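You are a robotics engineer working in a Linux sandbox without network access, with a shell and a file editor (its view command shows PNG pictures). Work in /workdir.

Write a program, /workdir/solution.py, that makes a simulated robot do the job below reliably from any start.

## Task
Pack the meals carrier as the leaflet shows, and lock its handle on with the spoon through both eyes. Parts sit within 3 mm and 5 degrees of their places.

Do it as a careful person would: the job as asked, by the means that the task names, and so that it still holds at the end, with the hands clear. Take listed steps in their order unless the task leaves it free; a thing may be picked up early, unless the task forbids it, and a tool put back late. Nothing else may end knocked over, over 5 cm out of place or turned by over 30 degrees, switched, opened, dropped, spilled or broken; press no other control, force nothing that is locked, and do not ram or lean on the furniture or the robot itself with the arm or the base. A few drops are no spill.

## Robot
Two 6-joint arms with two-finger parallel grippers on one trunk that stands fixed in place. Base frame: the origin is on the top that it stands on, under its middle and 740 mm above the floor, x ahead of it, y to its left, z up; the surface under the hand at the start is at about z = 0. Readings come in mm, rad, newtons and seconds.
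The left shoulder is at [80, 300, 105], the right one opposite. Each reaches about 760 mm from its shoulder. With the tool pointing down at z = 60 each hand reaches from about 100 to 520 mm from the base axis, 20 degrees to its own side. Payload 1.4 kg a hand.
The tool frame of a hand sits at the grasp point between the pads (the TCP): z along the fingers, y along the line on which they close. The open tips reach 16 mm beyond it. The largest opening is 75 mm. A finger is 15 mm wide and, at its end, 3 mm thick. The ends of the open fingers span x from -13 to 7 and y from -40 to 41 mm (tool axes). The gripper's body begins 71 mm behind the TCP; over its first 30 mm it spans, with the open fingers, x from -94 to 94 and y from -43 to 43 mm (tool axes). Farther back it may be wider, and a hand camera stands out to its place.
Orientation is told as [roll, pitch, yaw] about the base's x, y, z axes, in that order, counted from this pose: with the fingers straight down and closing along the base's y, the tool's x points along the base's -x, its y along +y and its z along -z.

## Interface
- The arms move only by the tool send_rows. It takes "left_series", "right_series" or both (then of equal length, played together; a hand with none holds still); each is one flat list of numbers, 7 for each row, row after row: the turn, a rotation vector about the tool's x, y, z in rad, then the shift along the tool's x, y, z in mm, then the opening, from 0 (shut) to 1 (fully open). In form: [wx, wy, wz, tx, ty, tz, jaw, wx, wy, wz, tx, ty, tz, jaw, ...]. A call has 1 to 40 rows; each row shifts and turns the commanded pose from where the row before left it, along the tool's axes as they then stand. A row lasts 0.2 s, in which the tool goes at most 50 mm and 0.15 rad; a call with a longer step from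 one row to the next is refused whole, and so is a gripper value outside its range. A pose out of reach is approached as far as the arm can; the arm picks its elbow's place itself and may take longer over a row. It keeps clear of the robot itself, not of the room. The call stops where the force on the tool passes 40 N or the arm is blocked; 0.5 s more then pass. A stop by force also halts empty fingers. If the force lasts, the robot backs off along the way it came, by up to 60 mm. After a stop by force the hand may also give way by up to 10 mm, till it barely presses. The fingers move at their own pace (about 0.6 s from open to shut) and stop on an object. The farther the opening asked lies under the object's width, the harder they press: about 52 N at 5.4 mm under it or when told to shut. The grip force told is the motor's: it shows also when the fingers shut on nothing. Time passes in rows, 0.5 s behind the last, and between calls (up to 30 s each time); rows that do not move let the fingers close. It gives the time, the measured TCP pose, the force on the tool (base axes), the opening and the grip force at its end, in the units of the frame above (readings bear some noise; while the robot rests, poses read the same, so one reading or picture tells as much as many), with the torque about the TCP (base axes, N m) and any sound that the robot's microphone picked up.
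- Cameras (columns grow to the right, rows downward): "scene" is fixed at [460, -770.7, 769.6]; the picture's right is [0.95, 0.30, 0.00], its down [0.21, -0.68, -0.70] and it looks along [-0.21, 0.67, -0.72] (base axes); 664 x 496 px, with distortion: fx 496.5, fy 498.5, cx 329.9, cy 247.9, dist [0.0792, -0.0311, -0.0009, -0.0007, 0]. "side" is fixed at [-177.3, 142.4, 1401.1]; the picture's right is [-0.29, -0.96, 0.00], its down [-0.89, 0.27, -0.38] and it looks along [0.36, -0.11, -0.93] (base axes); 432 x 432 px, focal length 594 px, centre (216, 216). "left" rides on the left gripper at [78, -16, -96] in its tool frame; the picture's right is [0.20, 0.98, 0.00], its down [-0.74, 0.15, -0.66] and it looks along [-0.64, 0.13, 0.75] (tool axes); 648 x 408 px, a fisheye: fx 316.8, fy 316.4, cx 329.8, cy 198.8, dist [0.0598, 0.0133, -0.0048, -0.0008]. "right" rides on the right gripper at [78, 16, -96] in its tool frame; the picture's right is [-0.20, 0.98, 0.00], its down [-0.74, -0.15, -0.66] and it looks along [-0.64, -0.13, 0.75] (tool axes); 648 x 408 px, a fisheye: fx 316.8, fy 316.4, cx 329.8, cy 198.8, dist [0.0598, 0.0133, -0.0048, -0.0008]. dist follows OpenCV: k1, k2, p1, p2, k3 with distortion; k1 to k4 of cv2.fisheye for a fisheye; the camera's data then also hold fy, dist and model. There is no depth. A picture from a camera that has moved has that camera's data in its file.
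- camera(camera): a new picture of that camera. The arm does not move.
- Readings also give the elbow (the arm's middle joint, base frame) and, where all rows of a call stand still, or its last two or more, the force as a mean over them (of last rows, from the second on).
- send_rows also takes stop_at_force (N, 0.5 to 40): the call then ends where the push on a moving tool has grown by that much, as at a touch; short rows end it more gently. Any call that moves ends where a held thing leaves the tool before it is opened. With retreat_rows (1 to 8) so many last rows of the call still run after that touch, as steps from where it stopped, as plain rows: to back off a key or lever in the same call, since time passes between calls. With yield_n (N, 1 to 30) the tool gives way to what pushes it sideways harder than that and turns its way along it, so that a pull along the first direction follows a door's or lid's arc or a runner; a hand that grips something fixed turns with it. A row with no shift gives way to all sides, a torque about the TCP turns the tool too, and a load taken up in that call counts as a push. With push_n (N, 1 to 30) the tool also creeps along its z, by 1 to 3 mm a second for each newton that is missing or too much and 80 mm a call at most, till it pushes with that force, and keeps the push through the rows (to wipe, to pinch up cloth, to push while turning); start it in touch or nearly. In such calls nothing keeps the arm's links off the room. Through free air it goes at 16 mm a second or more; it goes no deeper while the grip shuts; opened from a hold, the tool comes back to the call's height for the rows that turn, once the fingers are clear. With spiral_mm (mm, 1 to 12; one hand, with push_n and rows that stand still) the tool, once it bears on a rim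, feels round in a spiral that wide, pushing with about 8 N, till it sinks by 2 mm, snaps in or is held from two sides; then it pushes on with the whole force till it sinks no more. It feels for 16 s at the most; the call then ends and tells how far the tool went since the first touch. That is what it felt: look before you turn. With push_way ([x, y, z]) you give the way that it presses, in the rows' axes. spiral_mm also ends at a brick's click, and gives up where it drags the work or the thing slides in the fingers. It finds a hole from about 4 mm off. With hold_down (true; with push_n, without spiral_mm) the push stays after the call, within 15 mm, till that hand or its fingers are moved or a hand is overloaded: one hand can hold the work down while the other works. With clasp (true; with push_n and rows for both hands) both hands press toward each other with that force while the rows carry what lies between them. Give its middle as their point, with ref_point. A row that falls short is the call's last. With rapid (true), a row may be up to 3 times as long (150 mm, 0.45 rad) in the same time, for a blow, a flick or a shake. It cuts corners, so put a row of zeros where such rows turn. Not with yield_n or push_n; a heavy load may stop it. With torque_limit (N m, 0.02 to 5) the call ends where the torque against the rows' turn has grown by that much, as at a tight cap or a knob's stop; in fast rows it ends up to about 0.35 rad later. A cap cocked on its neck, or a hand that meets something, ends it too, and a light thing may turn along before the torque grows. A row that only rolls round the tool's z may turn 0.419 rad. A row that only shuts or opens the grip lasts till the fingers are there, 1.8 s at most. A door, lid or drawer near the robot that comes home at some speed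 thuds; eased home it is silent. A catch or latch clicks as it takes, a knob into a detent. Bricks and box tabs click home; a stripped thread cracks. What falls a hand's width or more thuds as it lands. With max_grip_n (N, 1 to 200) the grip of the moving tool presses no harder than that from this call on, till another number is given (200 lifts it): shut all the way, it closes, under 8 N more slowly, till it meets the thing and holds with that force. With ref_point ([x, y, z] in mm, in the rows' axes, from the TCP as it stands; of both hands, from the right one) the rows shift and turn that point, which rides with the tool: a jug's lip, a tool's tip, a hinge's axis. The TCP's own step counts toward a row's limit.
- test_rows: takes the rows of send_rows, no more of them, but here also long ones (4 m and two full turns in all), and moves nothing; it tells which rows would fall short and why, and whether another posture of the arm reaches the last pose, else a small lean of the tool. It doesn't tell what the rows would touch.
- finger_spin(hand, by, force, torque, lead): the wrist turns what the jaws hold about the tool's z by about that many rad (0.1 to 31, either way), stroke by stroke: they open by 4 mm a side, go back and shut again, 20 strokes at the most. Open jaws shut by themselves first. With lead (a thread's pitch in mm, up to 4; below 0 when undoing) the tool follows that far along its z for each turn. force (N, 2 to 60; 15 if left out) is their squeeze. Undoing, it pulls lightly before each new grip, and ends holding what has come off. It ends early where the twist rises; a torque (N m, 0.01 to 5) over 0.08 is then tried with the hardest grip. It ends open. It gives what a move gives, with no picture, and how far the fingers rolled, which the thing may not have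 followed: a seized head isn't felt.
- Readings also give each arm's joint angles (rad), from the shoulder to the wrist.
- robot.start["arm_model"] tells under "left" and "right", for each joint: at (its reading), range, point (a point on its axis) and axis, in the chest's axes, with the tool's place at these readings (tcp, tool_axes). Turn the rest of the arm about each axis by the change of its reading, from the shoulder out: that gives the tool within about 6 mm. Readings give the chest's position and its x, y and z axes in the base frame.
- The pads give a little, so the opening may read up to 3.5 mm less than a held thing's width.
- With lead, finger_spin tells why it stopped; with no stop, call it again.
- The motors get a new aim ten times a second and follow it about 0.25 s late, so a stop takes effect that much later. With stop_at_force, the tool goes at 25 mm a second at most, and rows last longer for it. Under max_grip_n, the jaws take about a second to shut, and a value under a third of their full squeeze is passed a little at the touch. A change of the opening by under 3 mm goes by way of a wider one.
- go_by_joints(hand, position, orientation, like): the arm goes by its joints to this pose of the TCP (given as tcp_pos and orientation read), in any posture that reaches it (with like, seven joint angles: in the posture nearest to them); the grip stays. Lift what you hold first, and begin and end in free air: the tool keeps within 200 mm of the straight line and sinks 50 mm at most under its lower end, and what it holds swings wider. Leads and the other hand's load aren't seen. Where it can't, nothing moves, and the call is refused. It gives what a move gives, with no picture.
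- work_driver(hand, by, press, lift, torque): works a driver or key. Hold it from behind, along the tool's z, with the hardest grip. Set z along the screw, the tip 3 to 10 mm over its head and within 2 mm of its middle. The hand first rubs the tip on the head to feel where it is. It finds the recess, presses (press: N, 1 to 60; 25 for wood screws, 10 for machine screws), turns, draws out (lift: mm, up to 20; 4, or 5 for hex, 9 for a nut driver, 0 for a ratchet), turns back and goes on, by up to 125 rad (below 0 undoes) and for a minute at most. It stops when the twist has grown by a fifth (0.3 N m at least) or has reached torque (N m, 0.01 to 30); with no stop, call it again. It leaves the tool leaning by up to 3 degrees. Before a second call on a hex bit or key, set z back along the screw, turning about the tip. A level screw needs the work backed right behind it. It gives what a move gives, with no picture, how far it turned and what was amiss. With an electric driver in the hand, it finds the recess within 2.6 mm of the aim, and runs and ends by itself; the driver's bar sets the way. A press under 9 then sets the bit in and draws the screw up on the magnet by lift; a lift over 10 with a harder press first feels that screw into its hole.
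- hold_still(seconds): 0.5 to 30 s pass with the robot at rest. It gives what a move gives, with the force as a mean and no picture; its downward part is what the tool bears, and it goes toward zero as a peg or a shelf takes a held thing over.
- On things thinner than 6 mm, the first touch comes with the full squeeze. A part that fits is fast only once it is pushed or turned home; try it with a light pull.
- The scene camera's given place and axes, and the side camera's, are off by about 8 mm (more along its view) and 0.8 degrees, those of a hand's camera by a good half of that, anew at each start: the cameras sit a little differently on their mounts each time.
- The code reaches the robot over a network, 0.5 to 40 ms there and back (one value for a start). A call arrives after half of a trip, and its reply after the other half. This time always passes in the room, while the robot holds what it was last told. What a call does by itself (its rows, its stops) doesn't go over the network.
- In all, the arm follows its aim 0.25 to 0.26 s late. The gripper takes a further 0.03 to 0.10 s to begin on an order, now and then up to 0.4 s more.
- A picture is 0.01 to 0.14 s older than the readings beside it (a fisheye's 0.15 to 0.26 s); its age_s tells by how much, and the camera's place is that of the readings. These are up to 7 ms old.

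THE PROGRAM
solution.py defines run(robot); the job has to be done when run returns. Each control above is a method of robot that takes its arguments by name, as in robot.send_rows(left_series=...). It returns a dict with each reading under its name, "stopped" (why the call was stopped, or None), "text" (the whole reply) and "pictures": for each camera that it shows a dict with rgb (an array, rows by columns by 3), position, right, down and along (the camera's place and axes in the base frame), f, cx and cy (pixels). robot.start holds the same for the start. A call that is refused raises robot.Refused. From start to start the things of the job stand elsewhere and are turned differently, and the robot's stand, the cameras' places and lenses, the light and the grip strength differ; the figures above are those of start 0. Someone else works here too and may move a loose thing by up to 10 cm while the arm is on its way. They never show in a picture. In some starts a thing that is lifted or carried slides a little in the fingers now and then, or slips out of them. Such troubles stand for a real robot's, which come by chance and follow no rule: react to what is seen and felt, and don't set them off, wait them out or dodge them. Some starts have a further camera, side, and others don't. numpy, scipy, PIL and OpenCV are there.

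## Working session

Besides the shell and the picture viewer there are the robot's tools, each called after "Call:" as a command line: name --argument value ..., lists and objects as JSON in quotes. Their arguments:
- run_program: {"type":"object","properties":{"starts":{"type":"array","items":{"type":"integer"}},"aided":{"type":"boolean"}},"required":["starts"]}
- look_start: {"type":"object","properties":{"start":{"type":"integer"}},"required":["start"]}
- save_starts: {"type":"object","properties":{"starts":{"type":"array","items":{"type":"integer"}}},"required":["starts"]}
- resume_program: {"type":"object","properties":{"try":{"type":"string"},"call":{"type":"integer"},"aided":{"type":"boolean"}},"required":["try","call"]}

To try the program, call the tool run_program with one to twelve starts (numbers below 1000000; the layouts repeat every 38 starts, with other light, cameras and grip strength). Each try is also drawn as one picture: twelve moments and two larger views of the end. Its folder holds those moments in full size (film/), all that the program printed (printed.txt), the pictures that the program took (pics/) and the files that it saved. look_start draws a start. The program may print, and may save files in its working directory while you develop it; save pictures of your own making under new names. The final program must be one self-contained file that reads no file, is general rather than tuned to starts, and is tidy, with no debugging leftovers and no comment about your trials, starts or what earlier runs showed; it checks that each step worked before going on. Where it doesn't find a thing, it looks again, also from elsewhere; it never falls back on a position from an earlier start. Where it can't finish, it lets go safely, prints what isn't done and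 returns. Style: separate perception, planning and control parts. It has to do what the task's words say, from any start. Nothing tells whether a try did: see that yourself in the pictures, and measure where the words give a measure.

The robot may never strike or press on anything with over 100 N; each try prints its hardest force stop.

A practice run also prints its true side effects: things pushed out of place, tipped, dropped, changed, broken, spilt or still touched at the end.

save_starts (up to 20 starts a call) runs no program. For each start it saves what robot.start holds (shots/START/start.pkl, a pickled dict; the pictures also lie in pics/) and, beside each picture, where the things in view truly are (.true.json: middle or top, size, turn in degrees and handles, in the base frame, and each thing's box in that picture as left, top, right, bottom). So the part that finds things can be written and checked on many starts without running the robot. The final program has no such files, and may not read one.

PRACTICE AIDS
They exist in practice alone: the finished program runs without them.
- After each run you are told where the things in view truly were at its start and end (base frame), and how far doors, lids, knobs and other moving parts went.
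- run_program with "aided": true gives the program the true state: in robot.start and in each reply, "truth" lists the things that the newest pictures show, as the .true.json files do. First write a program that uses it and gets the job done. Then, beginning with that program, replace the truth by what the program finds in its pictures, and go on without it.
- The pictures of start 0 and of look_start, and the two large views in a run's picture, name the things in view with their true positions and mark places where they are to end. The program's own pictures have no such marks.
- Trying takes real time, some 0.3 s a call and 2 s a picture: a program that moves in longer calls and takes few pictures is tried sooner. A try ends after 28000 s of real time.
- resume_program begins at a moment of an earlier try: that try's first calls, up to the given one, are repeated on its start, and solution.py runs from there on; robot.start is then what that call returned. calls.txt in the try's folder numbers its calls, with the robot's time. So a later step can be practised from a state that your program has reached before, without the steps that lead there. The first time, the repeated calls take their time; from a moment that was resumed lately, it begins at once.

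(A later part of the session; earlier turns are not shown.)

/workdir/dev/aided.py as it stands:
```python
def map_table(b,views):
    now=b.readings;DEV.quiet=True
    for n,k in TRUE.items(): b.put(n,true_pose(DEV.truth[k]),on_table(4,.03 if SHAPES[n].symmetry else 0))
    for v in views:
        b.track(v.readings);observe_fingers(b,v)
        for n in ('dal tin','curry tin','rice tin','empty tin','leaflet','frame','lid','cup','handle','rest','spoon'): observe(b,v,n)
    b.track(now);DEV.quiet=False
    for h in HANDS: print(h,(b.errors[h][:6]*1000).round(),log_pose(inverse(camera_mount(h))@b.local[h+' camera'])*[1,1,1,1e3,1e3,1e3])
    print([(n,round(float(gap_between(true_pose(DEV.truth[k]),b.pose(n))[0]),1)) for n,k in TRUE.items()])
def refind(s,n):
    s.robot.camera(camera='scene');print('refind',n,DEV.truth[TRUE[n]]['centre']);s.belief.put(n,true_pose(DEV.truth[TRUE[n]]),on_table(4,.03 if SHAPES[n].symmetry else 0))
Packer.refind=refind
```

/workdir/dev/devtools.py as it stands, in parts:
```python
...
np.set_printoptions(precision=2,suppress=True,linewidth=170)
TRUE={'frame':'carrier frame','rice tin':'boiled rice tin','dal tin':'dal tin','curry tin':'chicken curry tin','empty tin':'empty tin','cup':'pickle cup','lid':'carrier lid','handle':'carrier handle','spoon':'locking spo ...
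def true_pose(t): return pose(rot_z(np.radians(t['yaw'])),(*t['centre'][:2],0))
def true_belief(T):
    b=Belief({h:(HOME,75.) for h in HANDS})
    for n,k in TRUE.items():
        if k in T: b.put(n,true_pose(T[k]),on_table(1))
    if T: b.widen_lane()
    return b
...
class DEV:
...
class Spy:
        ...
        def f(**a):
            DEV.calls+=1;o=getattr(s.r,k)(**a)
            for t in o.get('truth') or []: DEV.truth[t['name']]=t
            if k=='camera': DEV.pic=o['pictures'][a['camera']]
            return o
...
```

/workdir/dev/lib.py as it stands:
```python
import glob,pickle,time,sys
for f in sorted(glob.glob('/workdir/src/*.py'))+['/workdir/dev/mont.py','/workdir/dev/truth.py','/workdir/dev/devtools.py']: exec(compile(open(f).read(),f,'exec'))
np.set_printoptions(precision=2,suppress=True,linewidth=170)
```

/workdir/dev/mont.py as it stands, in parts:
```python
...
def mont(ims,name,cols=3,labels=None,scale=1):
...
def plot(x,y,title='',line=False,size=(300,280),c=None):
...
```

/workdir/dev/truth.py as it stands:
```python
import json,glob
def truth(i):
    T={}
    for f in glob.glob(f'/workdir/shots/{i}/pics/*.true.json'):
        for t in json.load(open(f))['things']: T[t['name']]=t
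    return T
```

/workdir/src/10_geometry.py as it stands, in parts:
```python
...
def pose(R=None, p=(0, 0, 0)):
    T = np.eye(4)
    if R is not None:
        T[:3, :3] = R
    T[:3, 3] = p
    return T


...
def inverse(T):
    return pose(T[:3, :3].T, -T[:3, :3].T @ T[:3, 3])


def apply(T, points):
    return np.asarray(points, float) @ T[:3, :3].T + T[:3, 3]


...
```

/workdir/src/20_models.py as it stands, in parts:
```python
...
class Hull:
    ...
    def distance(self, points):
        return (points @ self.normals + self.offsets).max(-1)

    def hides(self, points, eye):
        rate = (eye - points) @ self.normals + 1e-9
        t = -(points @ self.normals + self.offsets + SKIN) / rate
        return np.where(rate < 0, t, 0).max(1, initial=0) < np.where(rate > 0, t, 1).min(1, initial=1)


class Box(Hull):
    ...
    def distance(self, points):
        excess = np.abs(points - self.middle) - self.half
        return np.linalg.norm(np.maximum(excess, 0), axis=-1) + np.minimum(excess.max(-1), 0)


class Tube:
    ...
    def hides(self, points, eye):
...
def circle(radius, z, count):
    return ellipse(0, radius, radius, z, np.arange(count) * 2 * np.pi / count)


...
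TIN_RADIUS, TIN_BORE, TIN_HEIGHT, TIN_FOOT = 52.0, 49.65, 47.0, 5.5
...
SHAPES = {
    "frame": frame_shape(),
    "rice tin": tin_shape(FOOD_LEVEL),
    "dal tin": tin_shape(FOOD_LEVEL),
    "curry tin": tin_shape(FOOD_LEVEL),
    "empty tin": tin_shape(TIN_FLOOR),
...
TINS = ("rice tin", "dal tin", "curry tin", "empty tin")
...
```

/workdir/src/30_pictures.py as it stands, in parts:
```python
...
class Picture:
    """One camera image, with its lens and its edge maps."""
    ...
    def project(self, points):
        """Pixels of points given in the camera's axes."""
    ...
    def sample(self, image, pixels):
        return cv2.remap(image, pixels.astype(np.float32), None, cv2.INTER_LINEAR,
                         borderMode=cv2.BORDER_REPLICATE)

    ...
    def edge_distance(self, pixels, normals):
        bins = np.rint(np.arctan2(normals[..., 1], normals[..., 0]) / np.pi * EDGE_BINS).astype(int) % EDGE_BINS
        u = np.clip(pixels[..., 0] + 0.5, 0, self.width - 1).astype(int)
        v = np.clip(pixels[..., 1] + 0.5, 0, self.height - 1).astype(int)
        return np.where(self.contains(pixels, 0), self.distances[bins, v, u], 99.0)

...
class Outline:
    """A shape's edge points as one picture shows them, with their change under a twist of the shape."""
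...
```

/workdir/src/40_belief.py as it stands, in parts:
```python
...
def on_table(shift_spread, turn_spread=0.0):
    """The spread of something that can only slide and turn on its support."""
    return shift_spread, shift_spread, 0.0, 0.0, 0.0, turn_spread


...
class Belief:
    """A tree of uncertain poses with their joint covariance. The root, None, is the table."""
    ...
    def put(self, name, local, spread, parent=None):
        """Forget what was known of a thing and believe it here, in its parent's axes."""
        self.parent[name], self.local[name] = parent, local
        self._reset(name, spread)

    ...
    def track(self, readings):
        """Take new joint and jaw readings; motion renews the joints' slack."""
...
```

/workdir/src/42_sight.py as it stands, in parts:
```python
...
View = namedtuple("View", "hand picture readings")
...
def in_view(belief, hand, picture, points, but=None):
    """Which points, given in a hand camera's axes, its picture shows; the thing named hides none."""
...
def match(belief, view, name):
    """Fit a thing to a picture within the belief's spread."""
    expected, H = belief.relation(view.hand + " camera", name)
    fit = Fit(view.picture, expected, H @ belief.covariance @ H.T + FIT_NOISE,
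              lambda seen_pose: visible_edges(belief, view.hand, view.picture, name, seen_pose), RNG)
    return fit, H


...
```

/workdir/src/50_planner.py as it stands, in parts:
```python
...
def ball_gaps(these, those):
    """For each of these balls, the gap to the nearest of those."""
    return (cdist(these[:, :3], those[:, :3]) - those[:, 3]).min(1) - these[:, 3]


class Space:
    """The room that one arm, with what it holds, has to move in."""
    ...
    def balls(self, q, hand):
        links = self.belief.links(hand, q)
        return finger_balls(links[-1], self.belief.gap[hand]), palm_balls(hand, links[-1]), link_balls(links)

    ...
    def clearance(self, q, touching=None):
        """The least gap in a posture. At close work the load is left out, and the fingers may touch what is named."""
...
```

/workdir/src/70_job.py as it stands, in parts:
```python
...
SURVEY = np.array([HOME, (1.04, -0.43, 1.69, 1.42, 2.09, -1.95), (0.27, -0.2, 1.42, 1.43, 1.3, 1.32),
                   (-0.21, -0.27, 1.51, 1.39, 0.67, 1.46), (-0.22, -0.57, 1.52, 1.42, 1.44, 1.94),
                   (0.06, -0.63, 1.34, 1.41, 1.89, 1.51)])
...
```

View /workdir/dev/a.png

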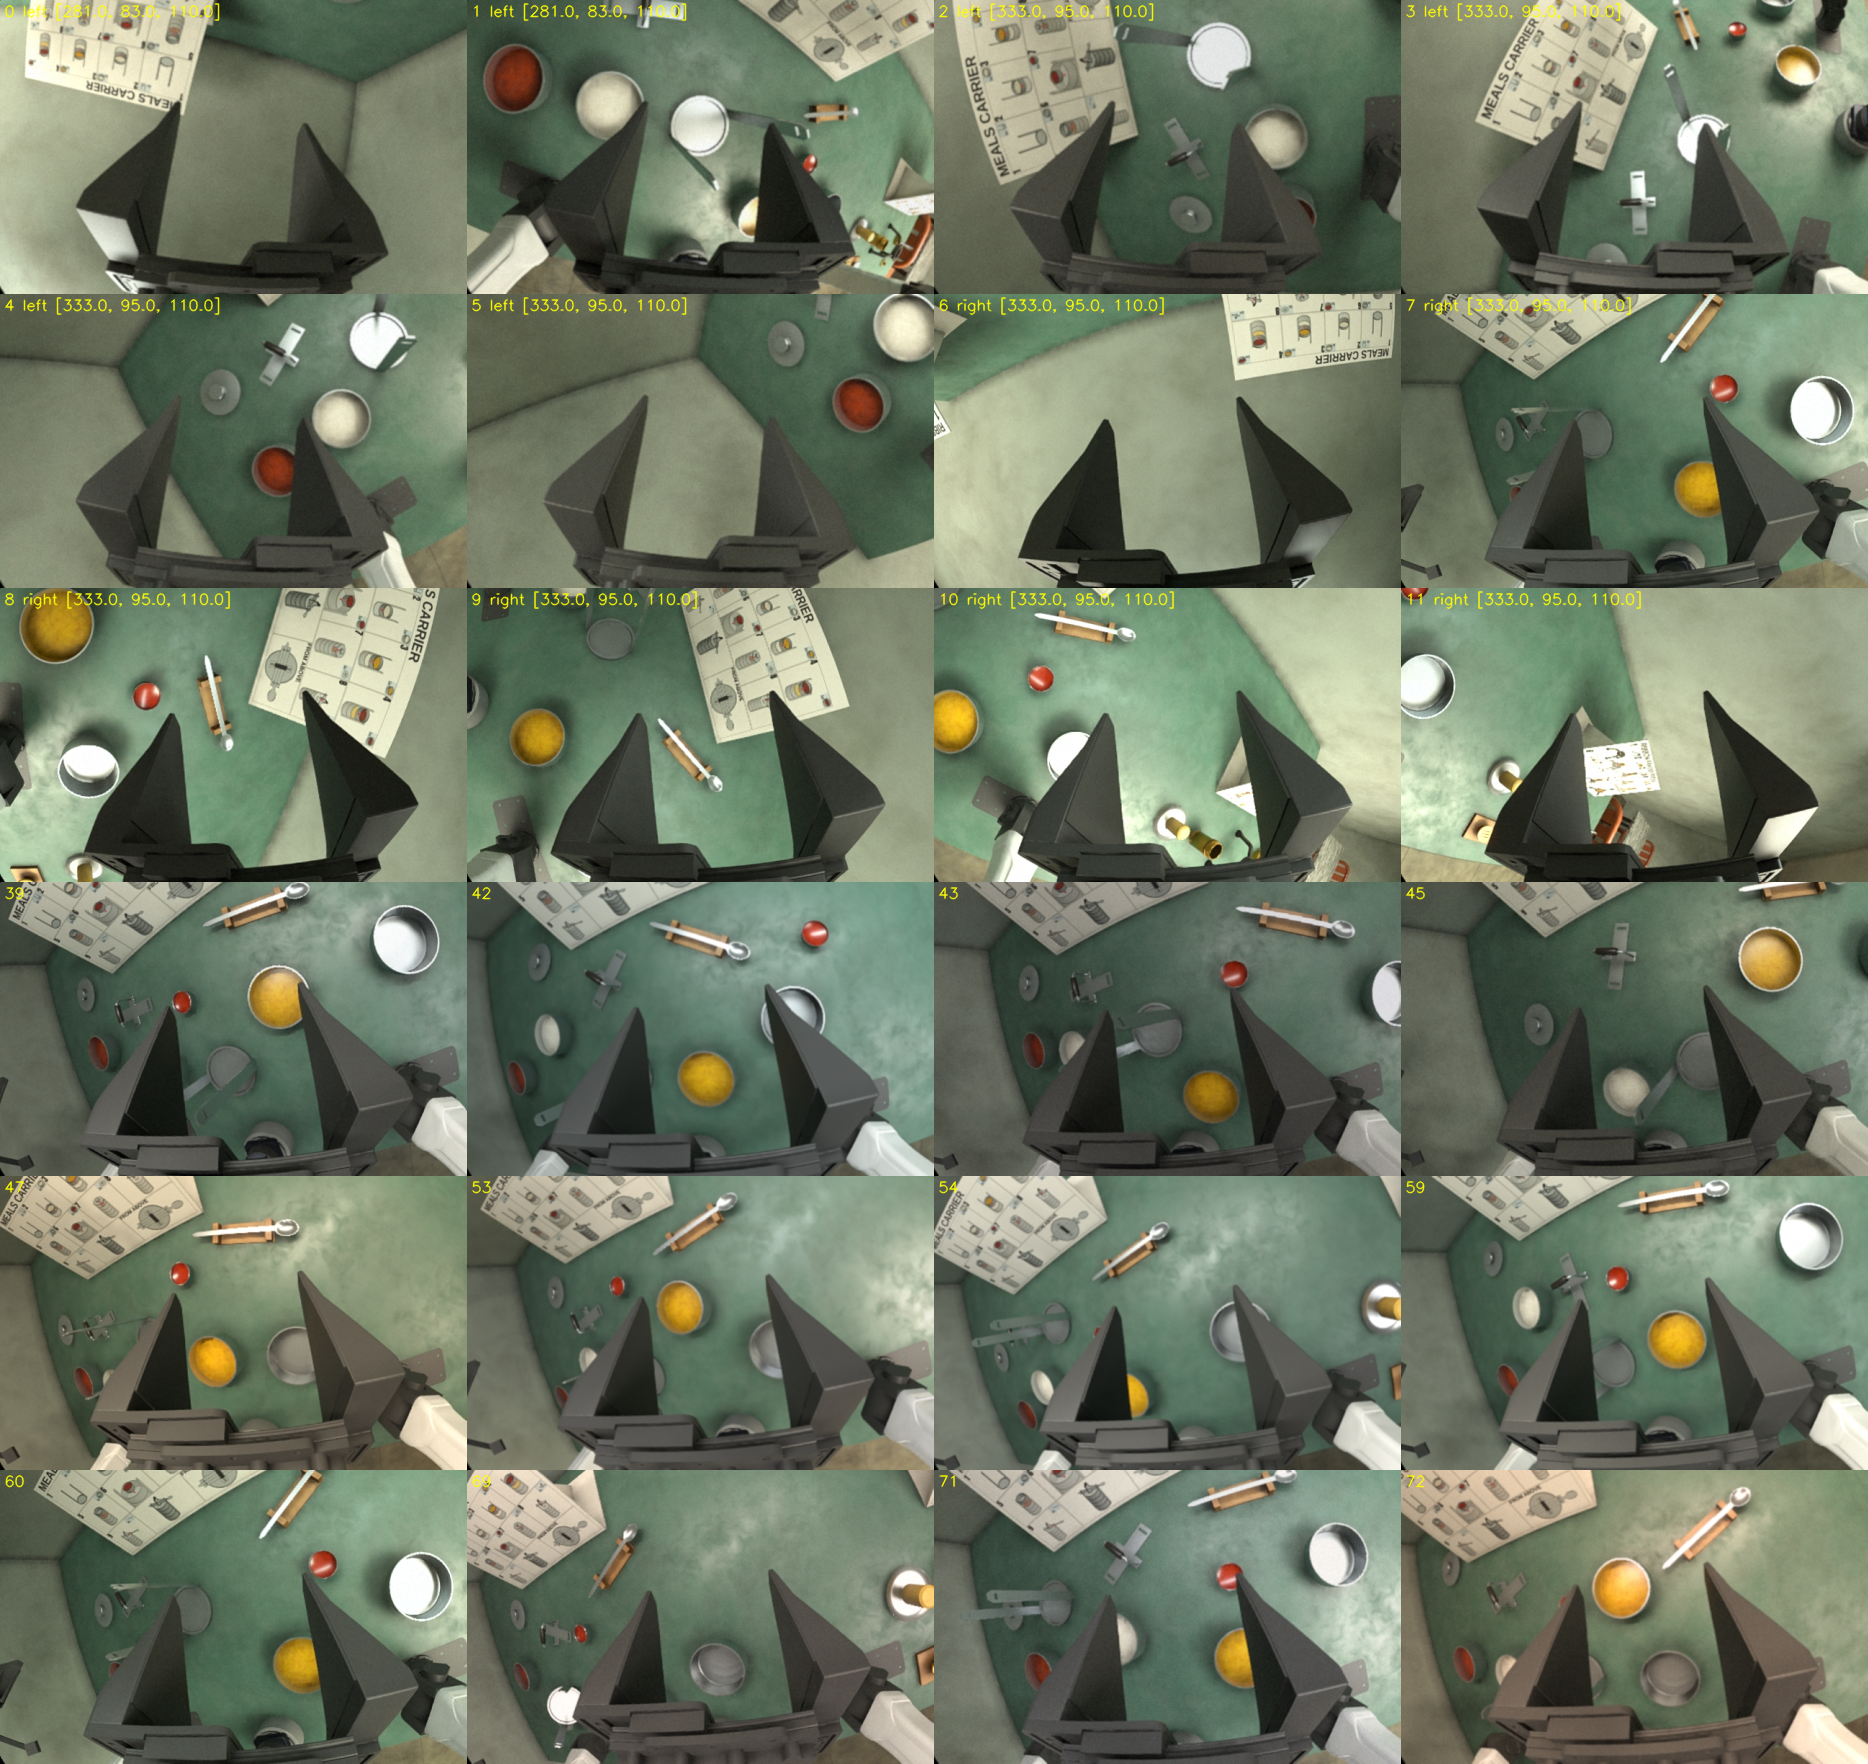

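```bash
cd /workdir/dev && export OMP_NUM_THREADS=1 OPENBLAS_NUM_THREADS=1 && cat >> lib.py <<'E'
def load_views(r,ks=range(12)):
    S=[pickle.load(open(r+'/s%03d.pkl'%k,'rb')) for k in ks]
    return [View(s['hand'],Picture(s['pic']),s['readings']) for s in S],S
def belief_of(s):
    b=Belief(s['readings']);b.__dict__.update(s['belief']);return b
E
cat > t.py <<'E'
from lib import *
exec(open('aided.py').read())
b=true_belief(truth(22));sp=Space(b,'left')
print([round(min(sp.clearance(q) for q in np.linspace(a,c,30))) for a,c in zip(SURVEY,SURVEY[1:])])
print([round(min((np.vstack(sp.balls(q,'left')[:2])@[0,0,1,-1]).min() for q in np.linspace(a,c,30))) for a,c in zip(SURVEY,SURVEY[1:])])
out={}
for r in sorted(glob.glob('/workdir/runs/014*')):
    V,S=load_views(r);b=Belief(V[0].readings);DEV.truth=S[-1]['truth'];t=time.time()
    map_table(b,V);out[r]=b.__dict__
pickle.dump(out,open('aided_maps.pkl','wb'));print(time.time()-t)
E
python t.py | cut -c1-230
```

```text
[88, 28, 60, 89, 99]
[274, 233, 266, 307, 322]
left [ -2.   3.  -5.  11.  -3. -46.] [ 0.45  1.99 -6.45 -9.57  1.64  5.76]
right [ -4.  -1.  -0.  -7. -35.  39.] [ 2.16 -0.41  5.72 -6.41 -1.78  3.25]
[('frame', 0.4), ('rice tin', 0.4), ('dal tin', 0.6), ('curry tin', 0.5), ('empty tin', 1.3), ('cup', 0.4), ('lid', 1.0), ('handle', 0.5), ('spoon', 1.0), ('rest', 0.3), ('leaflet', 0.6)]
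left [ -5.   1.  -7. -77. -31. -44.] [ 2.23 -1.54  1.88  2.27  7.65  2.02]
right [   1.    4.    6.   16.   10. -131.] [-0.32  0.99  4.16  9.01 13.59  1.77]
[('frame', 0.9), ('rice tin', 1.3), ('dal tin', 0.5), ('curry tin', 1.3), ('empty tin', 1.1), ('cup', 0.4), ('lid', 0.7), ('handle', 0.3), ('spoon', 0.8), ('rest', 2.0), ('leaflet', 0.4)]
left [  3.  -3.  -6. -30.  22.  32.] [-1.49  3.68 -3.59 -4.6  -3.26 -5.29]
right [  3.  -8.  -5.  -1.  11. -11.] [ 1.29 -1.08 -0.34  4.91  0.7  -2.45]
[('frame', 0.5), ('rice tin', 0.6), ('dal tin', 0.5), ('curry tin', 0.5), ('empty tin', 1.0), ('cup', 0.6), ('lid', 1.0), ('handle', 0.6), ('spoon', 1.5), ('rest', 3.3), ('leaflet', 0.5)]
left [  1.  -0.  -0.  11.  -3. -12.] [ 0.32  5.2  -5.28 -5.75  5.44  3.14]
right [ 4.  1. -3. -4. 15.  0.] [-2.4   0.01 -0.23  0.59  0.4  -2.06]
[('frame', 0.2), ('rice tin', 0.8), ('dal tin', 0.7), ('curry tin', 0.8), ('empty tin', 1.0), ('cup', 1.1), ('lid', 0.3), ('handle', 0.4), ('spoon', 0.9), ('rest', 0.2), ('leaflet', 0.4)]
left [  5.  -1.  -7. -86.  60. 101.] [ 1.72 -2.08 -8.51  2.54  3.35 -3.98]
right [ 1.  3.  1. 11. -8. -3.] [ 0.4   4.51 -1.04 -2.83 -1.63 -0.27]
[('frame', 6.1), ('rice tin', 0.6), ('dal tin', 0.2), ('curry tin', 1.7), ('empty tin', 1.0), ('cup', 0.6), ('lid', 1.7), ('handle', 0.7), ('spoon', 1.0), ('rest', 0.7), ('leaflet', 1.1)]
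left [  1.   2.   1. -19.  10.  45.] [-2.99 -0.71 -1.56  8.99 -5.74 -5.74]
right [ -3.  -1.   4. -40. -33.  25.] [-0.02  3.2  -0.18  3.81 -1.32 -0.25]
[('frame', 0.8), ('rice tin', 0.2), ('dal tin', 0.7), ('curry tin', 1.0), ('empty tin', 1.1), ('cup', 0.4), ('lid', 1.2), ('handle', 0.7), ('spoon', 0.4), ('rest', 1.0), ('leaflet', 0.5)]
left [  1.  -1. -11. -17.  -4. -25.] [ 1.28 -6.45 -4.08 -0.04  1.39 -2.35]
right [ 4.  1. -1. 13. 19. 13.] [-2.33 -1.72 -7.39  5.12  0.41  3.48]
[('frame', 0.9), ('rice tin', 1.1), ('dal tin', 0.3), ('curry tin', 0.7), ('empty tin', 0.9), ('cup', 0.3), ('lid', 1.4), ('handle', 1.2), ('spoon', 1.3), ('rest', 0.3), ('leaflet', 0.5)]
left [  2.   3.   2.   2.  13. -31.] [ 0.42  2.62  1.34 -0.17 -0.48  3.2 ]
right [ -3.   2.   0.  -8. -32.  11.] [-2.78  0.29 -0.17 -5.05 -4.7  -1.52]
[('frame', 0.5), ('rice tin', 0.5), ('dal tin', 0.9), ('curry tin', 1.4), ('empty tin', 1.4), ('cup', 0.2), ('lid', 1.0), ('handle', 0.6), ('spoon', 1.1), ('rest', 0.9), ('leaflet', 0.7)]
left [-10.  -2.  -2.  70. -75.  61.] [-1.89  1.02 -0.89 -0.72 -4.82  1.37]
right [  2.   3.   6. -43.  10.  60.] [-1.02 -0.05  5.51  4.01  3.48 -4.19]
[('frame', 0.6), ('rice tin', 1.0), ('dal tin', 0.1), ('curry tin', 1.1), ('empty tin', 1.5), ('cup', 0.8), ('lid', 1.1), ('handle', 1.3), ('spoon', 1.4), ('rest', 1.2), ('leaflet', 1.4)]
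left [ -3.   6.  -1.   9. -18. -19.] [ 0.39  0.7   3.15 -2.7   4.98  1.46]
right [ 2. -4. -3. 71.  7. 38.] [-3.33  2.75 -6.36 -4.12 -2.74  4.1 ]
[('frame', 0.0), ('rice tin', 2.1), ('dal tin', 0.8), ('curry tin', 3.1), ('empty tin', 1.2), ('cup', 0.1), ('lid', 0.8), ('handle', 1.1), ('spoon', 1.0), ('rest', 0.7), ('leaflet', 0.4)]
left [  5.   5.   2. -29.  16. -22.] [-0.87 -3.2   2.73 -1.22  1.09  8.6 ]
right [11.  0.  6. 52. 63. -9.] [-0.89  0.18  3.03  2.61 -1.2  -3.22]
[('frame', 1.2), ('rice tin', 1.0), ('dal tin', 1.0), ('curry tin', 1.7), ('empty tin', 0.9), ('cup', 0.8), ('lid', 1.4), ('handle', 0.5), ('spoon', 1.3), ('rest', 0.8), ('leaflet', 0.8)]
left [ 1.  2. -0. 19.  8.  0.] [ 4.3  -2.24 -3.95 -6.3   5.52 -1.36]
right [  6.   4.   8.  69.  38. -51.] [-0.96  5.4   3.54 -1.61 -4.5  -3.95]
[('frame', 0.6), ('rice tin', 0.6), ('dal tin', 0.2), ('curry tin', 0.9), ('empty tin', 0.6), ('cup', 0.3), ('lid', 0.9), ('handle', 0.5), ('spoon', 1.1), ('rest', 0.5), ('leaflet', 0.4)]
4.964394807815552
```

```bash
cd /workdir/dev && export OMP_NUM_THREADS=1 OPENBLAS_NUM_THREADS=1 && cat > t.py <<'E'
from lib import *
M=pickle.load(open('aided_maps.pkl','rb'))
r='/workdir/runs/014_start60';V,S=load_views(r);b=Belief(V[0].readings);b.__dict__.update(copy.deepcopy(M[r]));b.put('frame',true_pose(S[0]['truth']['carrier frame']),on_table(1));b.track(V[1].readings)
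sp=Space(b,'left');print('clear',[round(sp.clearance(q)) for q in np.linspace(SURVEY[1],SURVEY[2],16)])
zs=np.arange(0,42,1.)
I=[]
for n in TINS+('cup',):
  prof=[];row=[]
  for r in M:
    V,S=load_views(r);b=Belief(V[0].readings);b.__dict__.update(copy.deepcopy(M[r]));H=np.zeros((2,len(zs)));C=[]
    for v in V:
        b.track(v.readings);f,_=match(b,v,n)
        if f.count<50 or f.support<.6: continue
        eye=inverse(f.pose)[:3,3];R=TIN_BORE if n!='cup' else 22.9
        for i,z in enumerate(zs):
            e=circle(R-.05,z,60);ok=in_view(b,v.hand,v.picture,apply(f.pose,e[:,:3]),n)&~SHAPES[n].solids[0].hides(e[:,:3],eye)
            if ok.sum()>3:
                o=Outline(v.picture,f.pose,e[ok,:3],e[ok,3:]);H[:,i]+=(v.picture.edge_distance(o.pixels,o.normals)<1).sum(),ok.sum()
        p=np.vstack([circle(a*R,25 if n!='cup' else 20,int(a*30))[:,:3] for a in(.25,.55,.85)]);ok=in_view(b,v.hand,v.picture,apply(f.pose,p),n)&~SHAPES[n].solids[0].hides(p,eye)
        if ok.sum()>20:
            c=v.picture.sample(v.picture.rgb,v.picture.project(apply(f.pose,p[ok]))[None])[0].astype(float);s=c.sum(1)+15
            C.append([np.median((c[:,0]-c[:,1])/s),np.median((c[:,1]-c[:,2])/s),np.percentile(s,15)/np.percentile(s,85)])
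    prof.append(H);row.append(np.r_[np.median(C,0),len(C),zs[(H[0]/(H[1]+20)).argmax()]])
  print(n);print(np.array(row).T);H=np.sum(prof,0);I.append(plot(zs,H[0]/(H[1]+1),n,True))
mont(I,'a.png',5)
E
python t.py | cut -c1-230
```

```text
clear [-6, -1, 5, 10, 16, 21, 26, 31, 35, 30, 30, 40, 53, 56, 54, 62]
rice tin
numpy/_core/fromnumeric.py:3860: RuntimeWarning: Mean of empty slice.
  return _methods._mean(a, axis=axis, dtype=dtype,
numpy/_core/_methods.py:144: RuntimeWarning: invalid value encountered in scalar divide
  ret = ret.dtype.type(ret / rcount)
Traceback (most recent call last):
  File "/workdir/dev/t.py", line 24, in <module>
    print(n);print(np.array(row).T);H=np.sum(prof,0);I.append(plot(zs,H[0]/(H[1]+1),n,True))
                   ~~~~~~~~^^^^^
ValueError: setting an array element with a sequence. The requested array has an inhomogeneous shape after 1 dimensions. The detected shape was (12,) + inhomogeneous part.
```

View /workdir/dev/a.png

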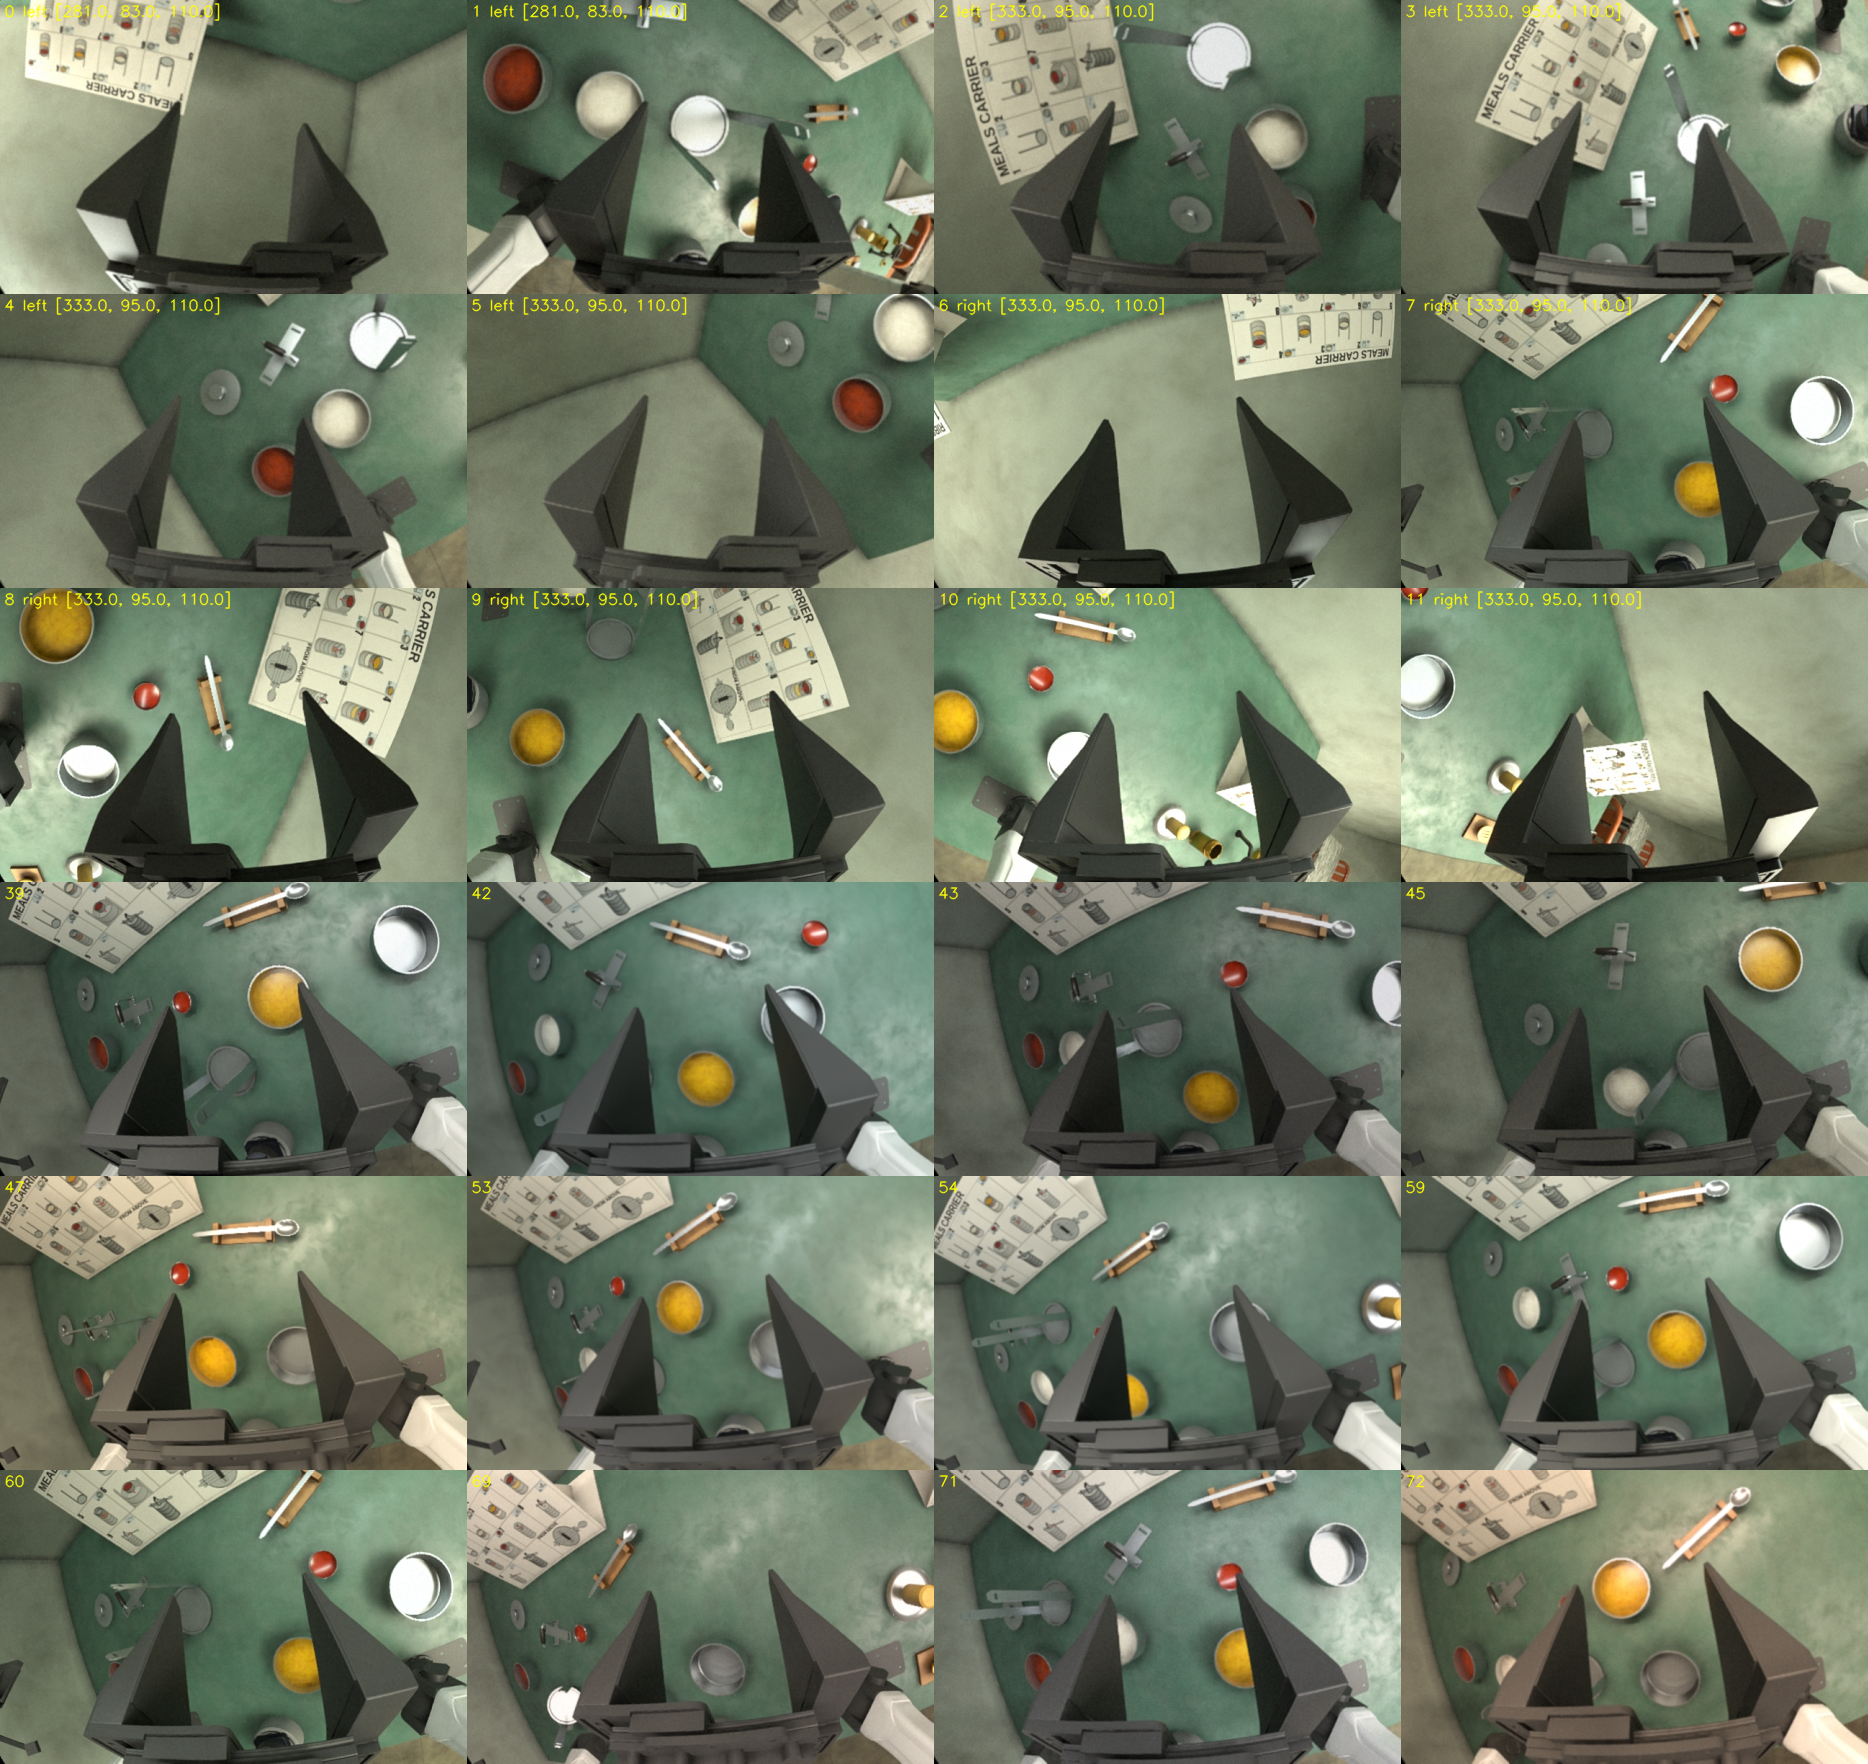

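```bash
cd /workdir/dev && export OMP_NUM_THREADS=1 OPENBLAS_NUM_THREADS=1 && python - <<'E'
s=open('t.py').read()
s=s.replace("print('clear',[round(sp.clearance(q)) for q in np.linspace(SURVEY[1],SURVEY[2],16)])","\nfor q in np.linspace(SURVEY[1],SURVEY[2],16):\n    B=np.vstack(sp.balls(q,'left'));print('%d/%d'%((SHAPES['frame'].distance(apply(inverse(b.pose('frame')),B[:,:3]))-B[:,3]).min(),ball_gaps(B,sp.others).min()),end=' ')")
s=s.replace("np.median(C,0)","np.median(C or [[9,9,9]],0)")
open('t.py','w').write(s)
E
python t.py | cut -c1-230; cat survey_opt.py
```

```text
75/330 80/334 87/340 79/346 74/353 67/361 57/370 45/369 35/365 29/365 29/370 39/376 57/374 55/364 54/353 61/351 rice tin
[[ 0.01 -0.01  0.01  0.02 -0.    0.02  0.   -0.01  0.01  9.    0.    0.04]
 [ 0.05  0.02  0.04  0.03  0.04  0.04  0.03  0.03  0.05  9.    0.02  0.05]
 [ 0.64  0.69  0.62  0.56  0.68  0.63  0.72  0.76  0.57  9.    0.67  0.6 ]
 [ 4.    4.    3.    2.    3.    2.    3.    5.    4.    0.    3.    3.  ]
 [25.   25.   41.   41.   23.    7.   24.   41.   37.    0.   41.   25.  ]]
dal tin
[[ 0.11  0.07  0.14  0.09  0.12  0.11  0.1   0.12  0.12  0.13  0.12  0.14]
 [ 0.24  0.19  0.29  0.19  0.27  0.23  0.27  0.29  0.32  0.26  0.28  0.22]
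 [ 0.66  0.49  0.57  0.6   0.71  0.68  0.64  0.7   0.56  0.62  0.57  0.69]
 [ 4.    3.    5.    4.    4.    6.    4.    5.    5.    5.    5.    5.  ]
 [41.   41.   23.   41.   22.   41.   24.   41.   23.   41.   25.   41.  ]]
curry tin
[[ 0.35  0.3   0.32  0.36  0.34  0.35  0.34  0.33  0.35  0.32  0.31  0.37]
 [ 0.11  0.09  0.09  0.1   0.11  0.1   0.1   0.11  0.11  0.09  0.09  0.11]
 [ 0.74  0.74  0.61  0.49  0.71  0.74  0.67  0.69  0.68  0.79  0.59  0.73]
 [ 4.    3.    4.    4.    3.    3.    2.    3.    3.    3.    4.    4.  ]
 [22.   22.   23.   41.   23.   22.   22.   23.   22.   18.   23.   22.  ]]
empty tin
[[-0.01 -0.02 -0.   -0.01  0.01  0.   -0.01 -0.01 -0.    0.   -0.    0.03]
 [ 0.   -0.    0.    0.02  0.04  0.02  0.01  0.01  0.    0.02  0.    0.04]
 [ 0.42  0.5   0.41  0.39  0.61  0.66  0.57  0.44  0.42  0.68  0.41  0.69]
 [ 3.    2.    3.    3.    6.    4.    4.    3.    3.    4.    4.    5.  ]
 [ 0.   41.    3.    1.    4.    3.   41.   41.    1.    2.    2.    3.  ]]
cup
[[ 0.33  0.29  0.36  0.33  0.28  0.36  0.32  0.37  0.33  0.38  0.31  0.33]
 [ 0.06  0.05  0.05  0.07  0.06  0.07  0.05  0.07  0.07  0.06  0.04  0.06]
 [ 0.58  0.54  0.44  0.6   0.56  0.51  0.52  0.58  0.49  0.52  0.51  0.59]
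 [ 5.    3.    3.    5.    6.    6.    5.    5.    4.    3.    3.    5.  ]
 [27.   27.   25.   27.   27.   27.   27.   27.   27.   26.   27.   27.  ]]
from lib import *
from scipy.ndimage import uniform_filter
HOME=np.array([0,-0.3,1.3,1.3,np.pi/2,0])
xs=np.arange(40,700,20.);ys=np.arange(-260,740,20.);G=np.stack([*np.meshgrid(xs,ys,indexing='ij'),np.full((len(xs),len(ys)),25.)],-1);X=G.reshape(-1,3)
Wt=((G[...,0]>110)&(G[...,0]<620)&(G[...,1]>-160)&(G[...,1]<670))*np.where(G[...,1]<0,.5,1)*np.where(G[...,0]>500,.5,1)*np.where(G[...,1]>520,.6,1)
h='left'
def ok(q):
    if joint_margin(q)<.1 or abs(q[4]-1.57)>1.15: return False
    L=link_poses(h,q);H=np.vstack([palm_balls(h,L[-1]),finger_balls(L[-1],75)]);A=link_balls(L);B=np.vstack([H,A[8:]])
    if (B[:,2]-B[:,3]).min()<265 or (B[:,1]+B[:,3]).max()>405 or (B[:,1]-B[:,3]).min()<-60 or (B[:,0]+B[:,3]).max()>520: return False
    if (np.hypot(B[:,0],B[:,1])-B[:,3]).min()<90 or q[1]>.25: return False
    return (np.linalg.norm(H[:,None,:3]-A[:12,:3],axis=2)-H[:,3:]-A[:12,3]).min()>35
def qual(q):
    L=link_poses(h,q);C=L[-1]@camera_mount(h);eye=C[:3,3];u=P.project(apply(inverse(C),X))
    v=P.contains(u,14)&~gripper_hides(apply(inverse(L[-1]),X),camera_mount(h)[:3,3],75)&~balls_hide(link_balls(L),X,eye)
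    d=np.linalg.norm(X-eye,axis=1);s=((eye[2]-25)/d*400/d).reshape(G.shape[:2])
    return np.clip((uniform_filter(v.reshape(G.shape[:2]).astype(float),6)-.6)/.4,0,1)**2*s
P=Picture(pickle.load(open('../shots/0/start.pkl','rb'))['pictures']['left'])
rng=np.random.default_rng(1);Q=[]
while len(Q)<2500:
    q=rng.uniform([-.3,-1,.6,.6,.4,-2],[1.2,.3,2,1.45,2.75,2])
    if ok(q): Q.append(q)
S=np.array([qual(q) for q in Q]);f=lambda t:(Wt*-1/(.5+t)).sum((-1,-2))/Wt.sum()
N=5;sel=list(range(N))
for it in range(6*N):
    k=it%N;sel[k]=int(np.argmax(f(S[sel].sum(0)-S[sel[k]]+S)))
qs=[Q[k] for k in sel];ss=[S[k] for k in sel]
for it in range(4000):
    k=it%N;q=(qs[k]+rng.normal(size=6)*.07).round(2)
    if ok(q):
        s=qual(q)
        if f(sum(ss)-ss[k]+s)>f(sum(ss)): qs[k],ss[k]=q,s
o=np.argsort([q[5] for q in qs])
for k in o: print(qs[k].round(2).tolist(),(tool_pose(h,qs[k])@camera_mount(h))[:3,2:].T.ravel())
print((sum(ss)[::-2,::-2]*10).astype(int))
```

```bash
cd /workdir/dev && export OMP_NUM_THREADS=1 OPENBLAS_NUM_THREADS=1 && cp a.png b.png && cat > t.py <<'E'
from lib import *
M=pickle.load(open('aided_maps.pkl','rb'));I=[]
for n in ('rice tin','empty tin'):
  J=[]
  for r in M:
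    V,S=load_views(r);b=Belief(V[0].readings);b.__dict__.update(copy.deepcopy(M[r]))
    for v in V:
        b.track(v.readings);f,_=match(b,v,n)
        if f.count<100 or f.support<.6: continue
        u=v.picture.project(apply(f.pose,SHAPES[n].points));c=(u.max(0)+u.min(0))/2;s=int(np.ptp(u,axis=0).max()*1.1)
        J.append(cv2.resize(cv2.getRectSubPix(v.picture.rgb,(s,s),tuple(c)),(125,125),interpolation=cv2.INTER_CUBIC))
  I+=[J[int(k)] for k in np.linspace(0,len(J)-1,24)]
mont(I,'a.png',12);cv2.imwrite('a.png',np.vstack([cv2.imread('a.png'),cv2.imread('b.png')]))
E
python t.py
```

```text
(no output)
```

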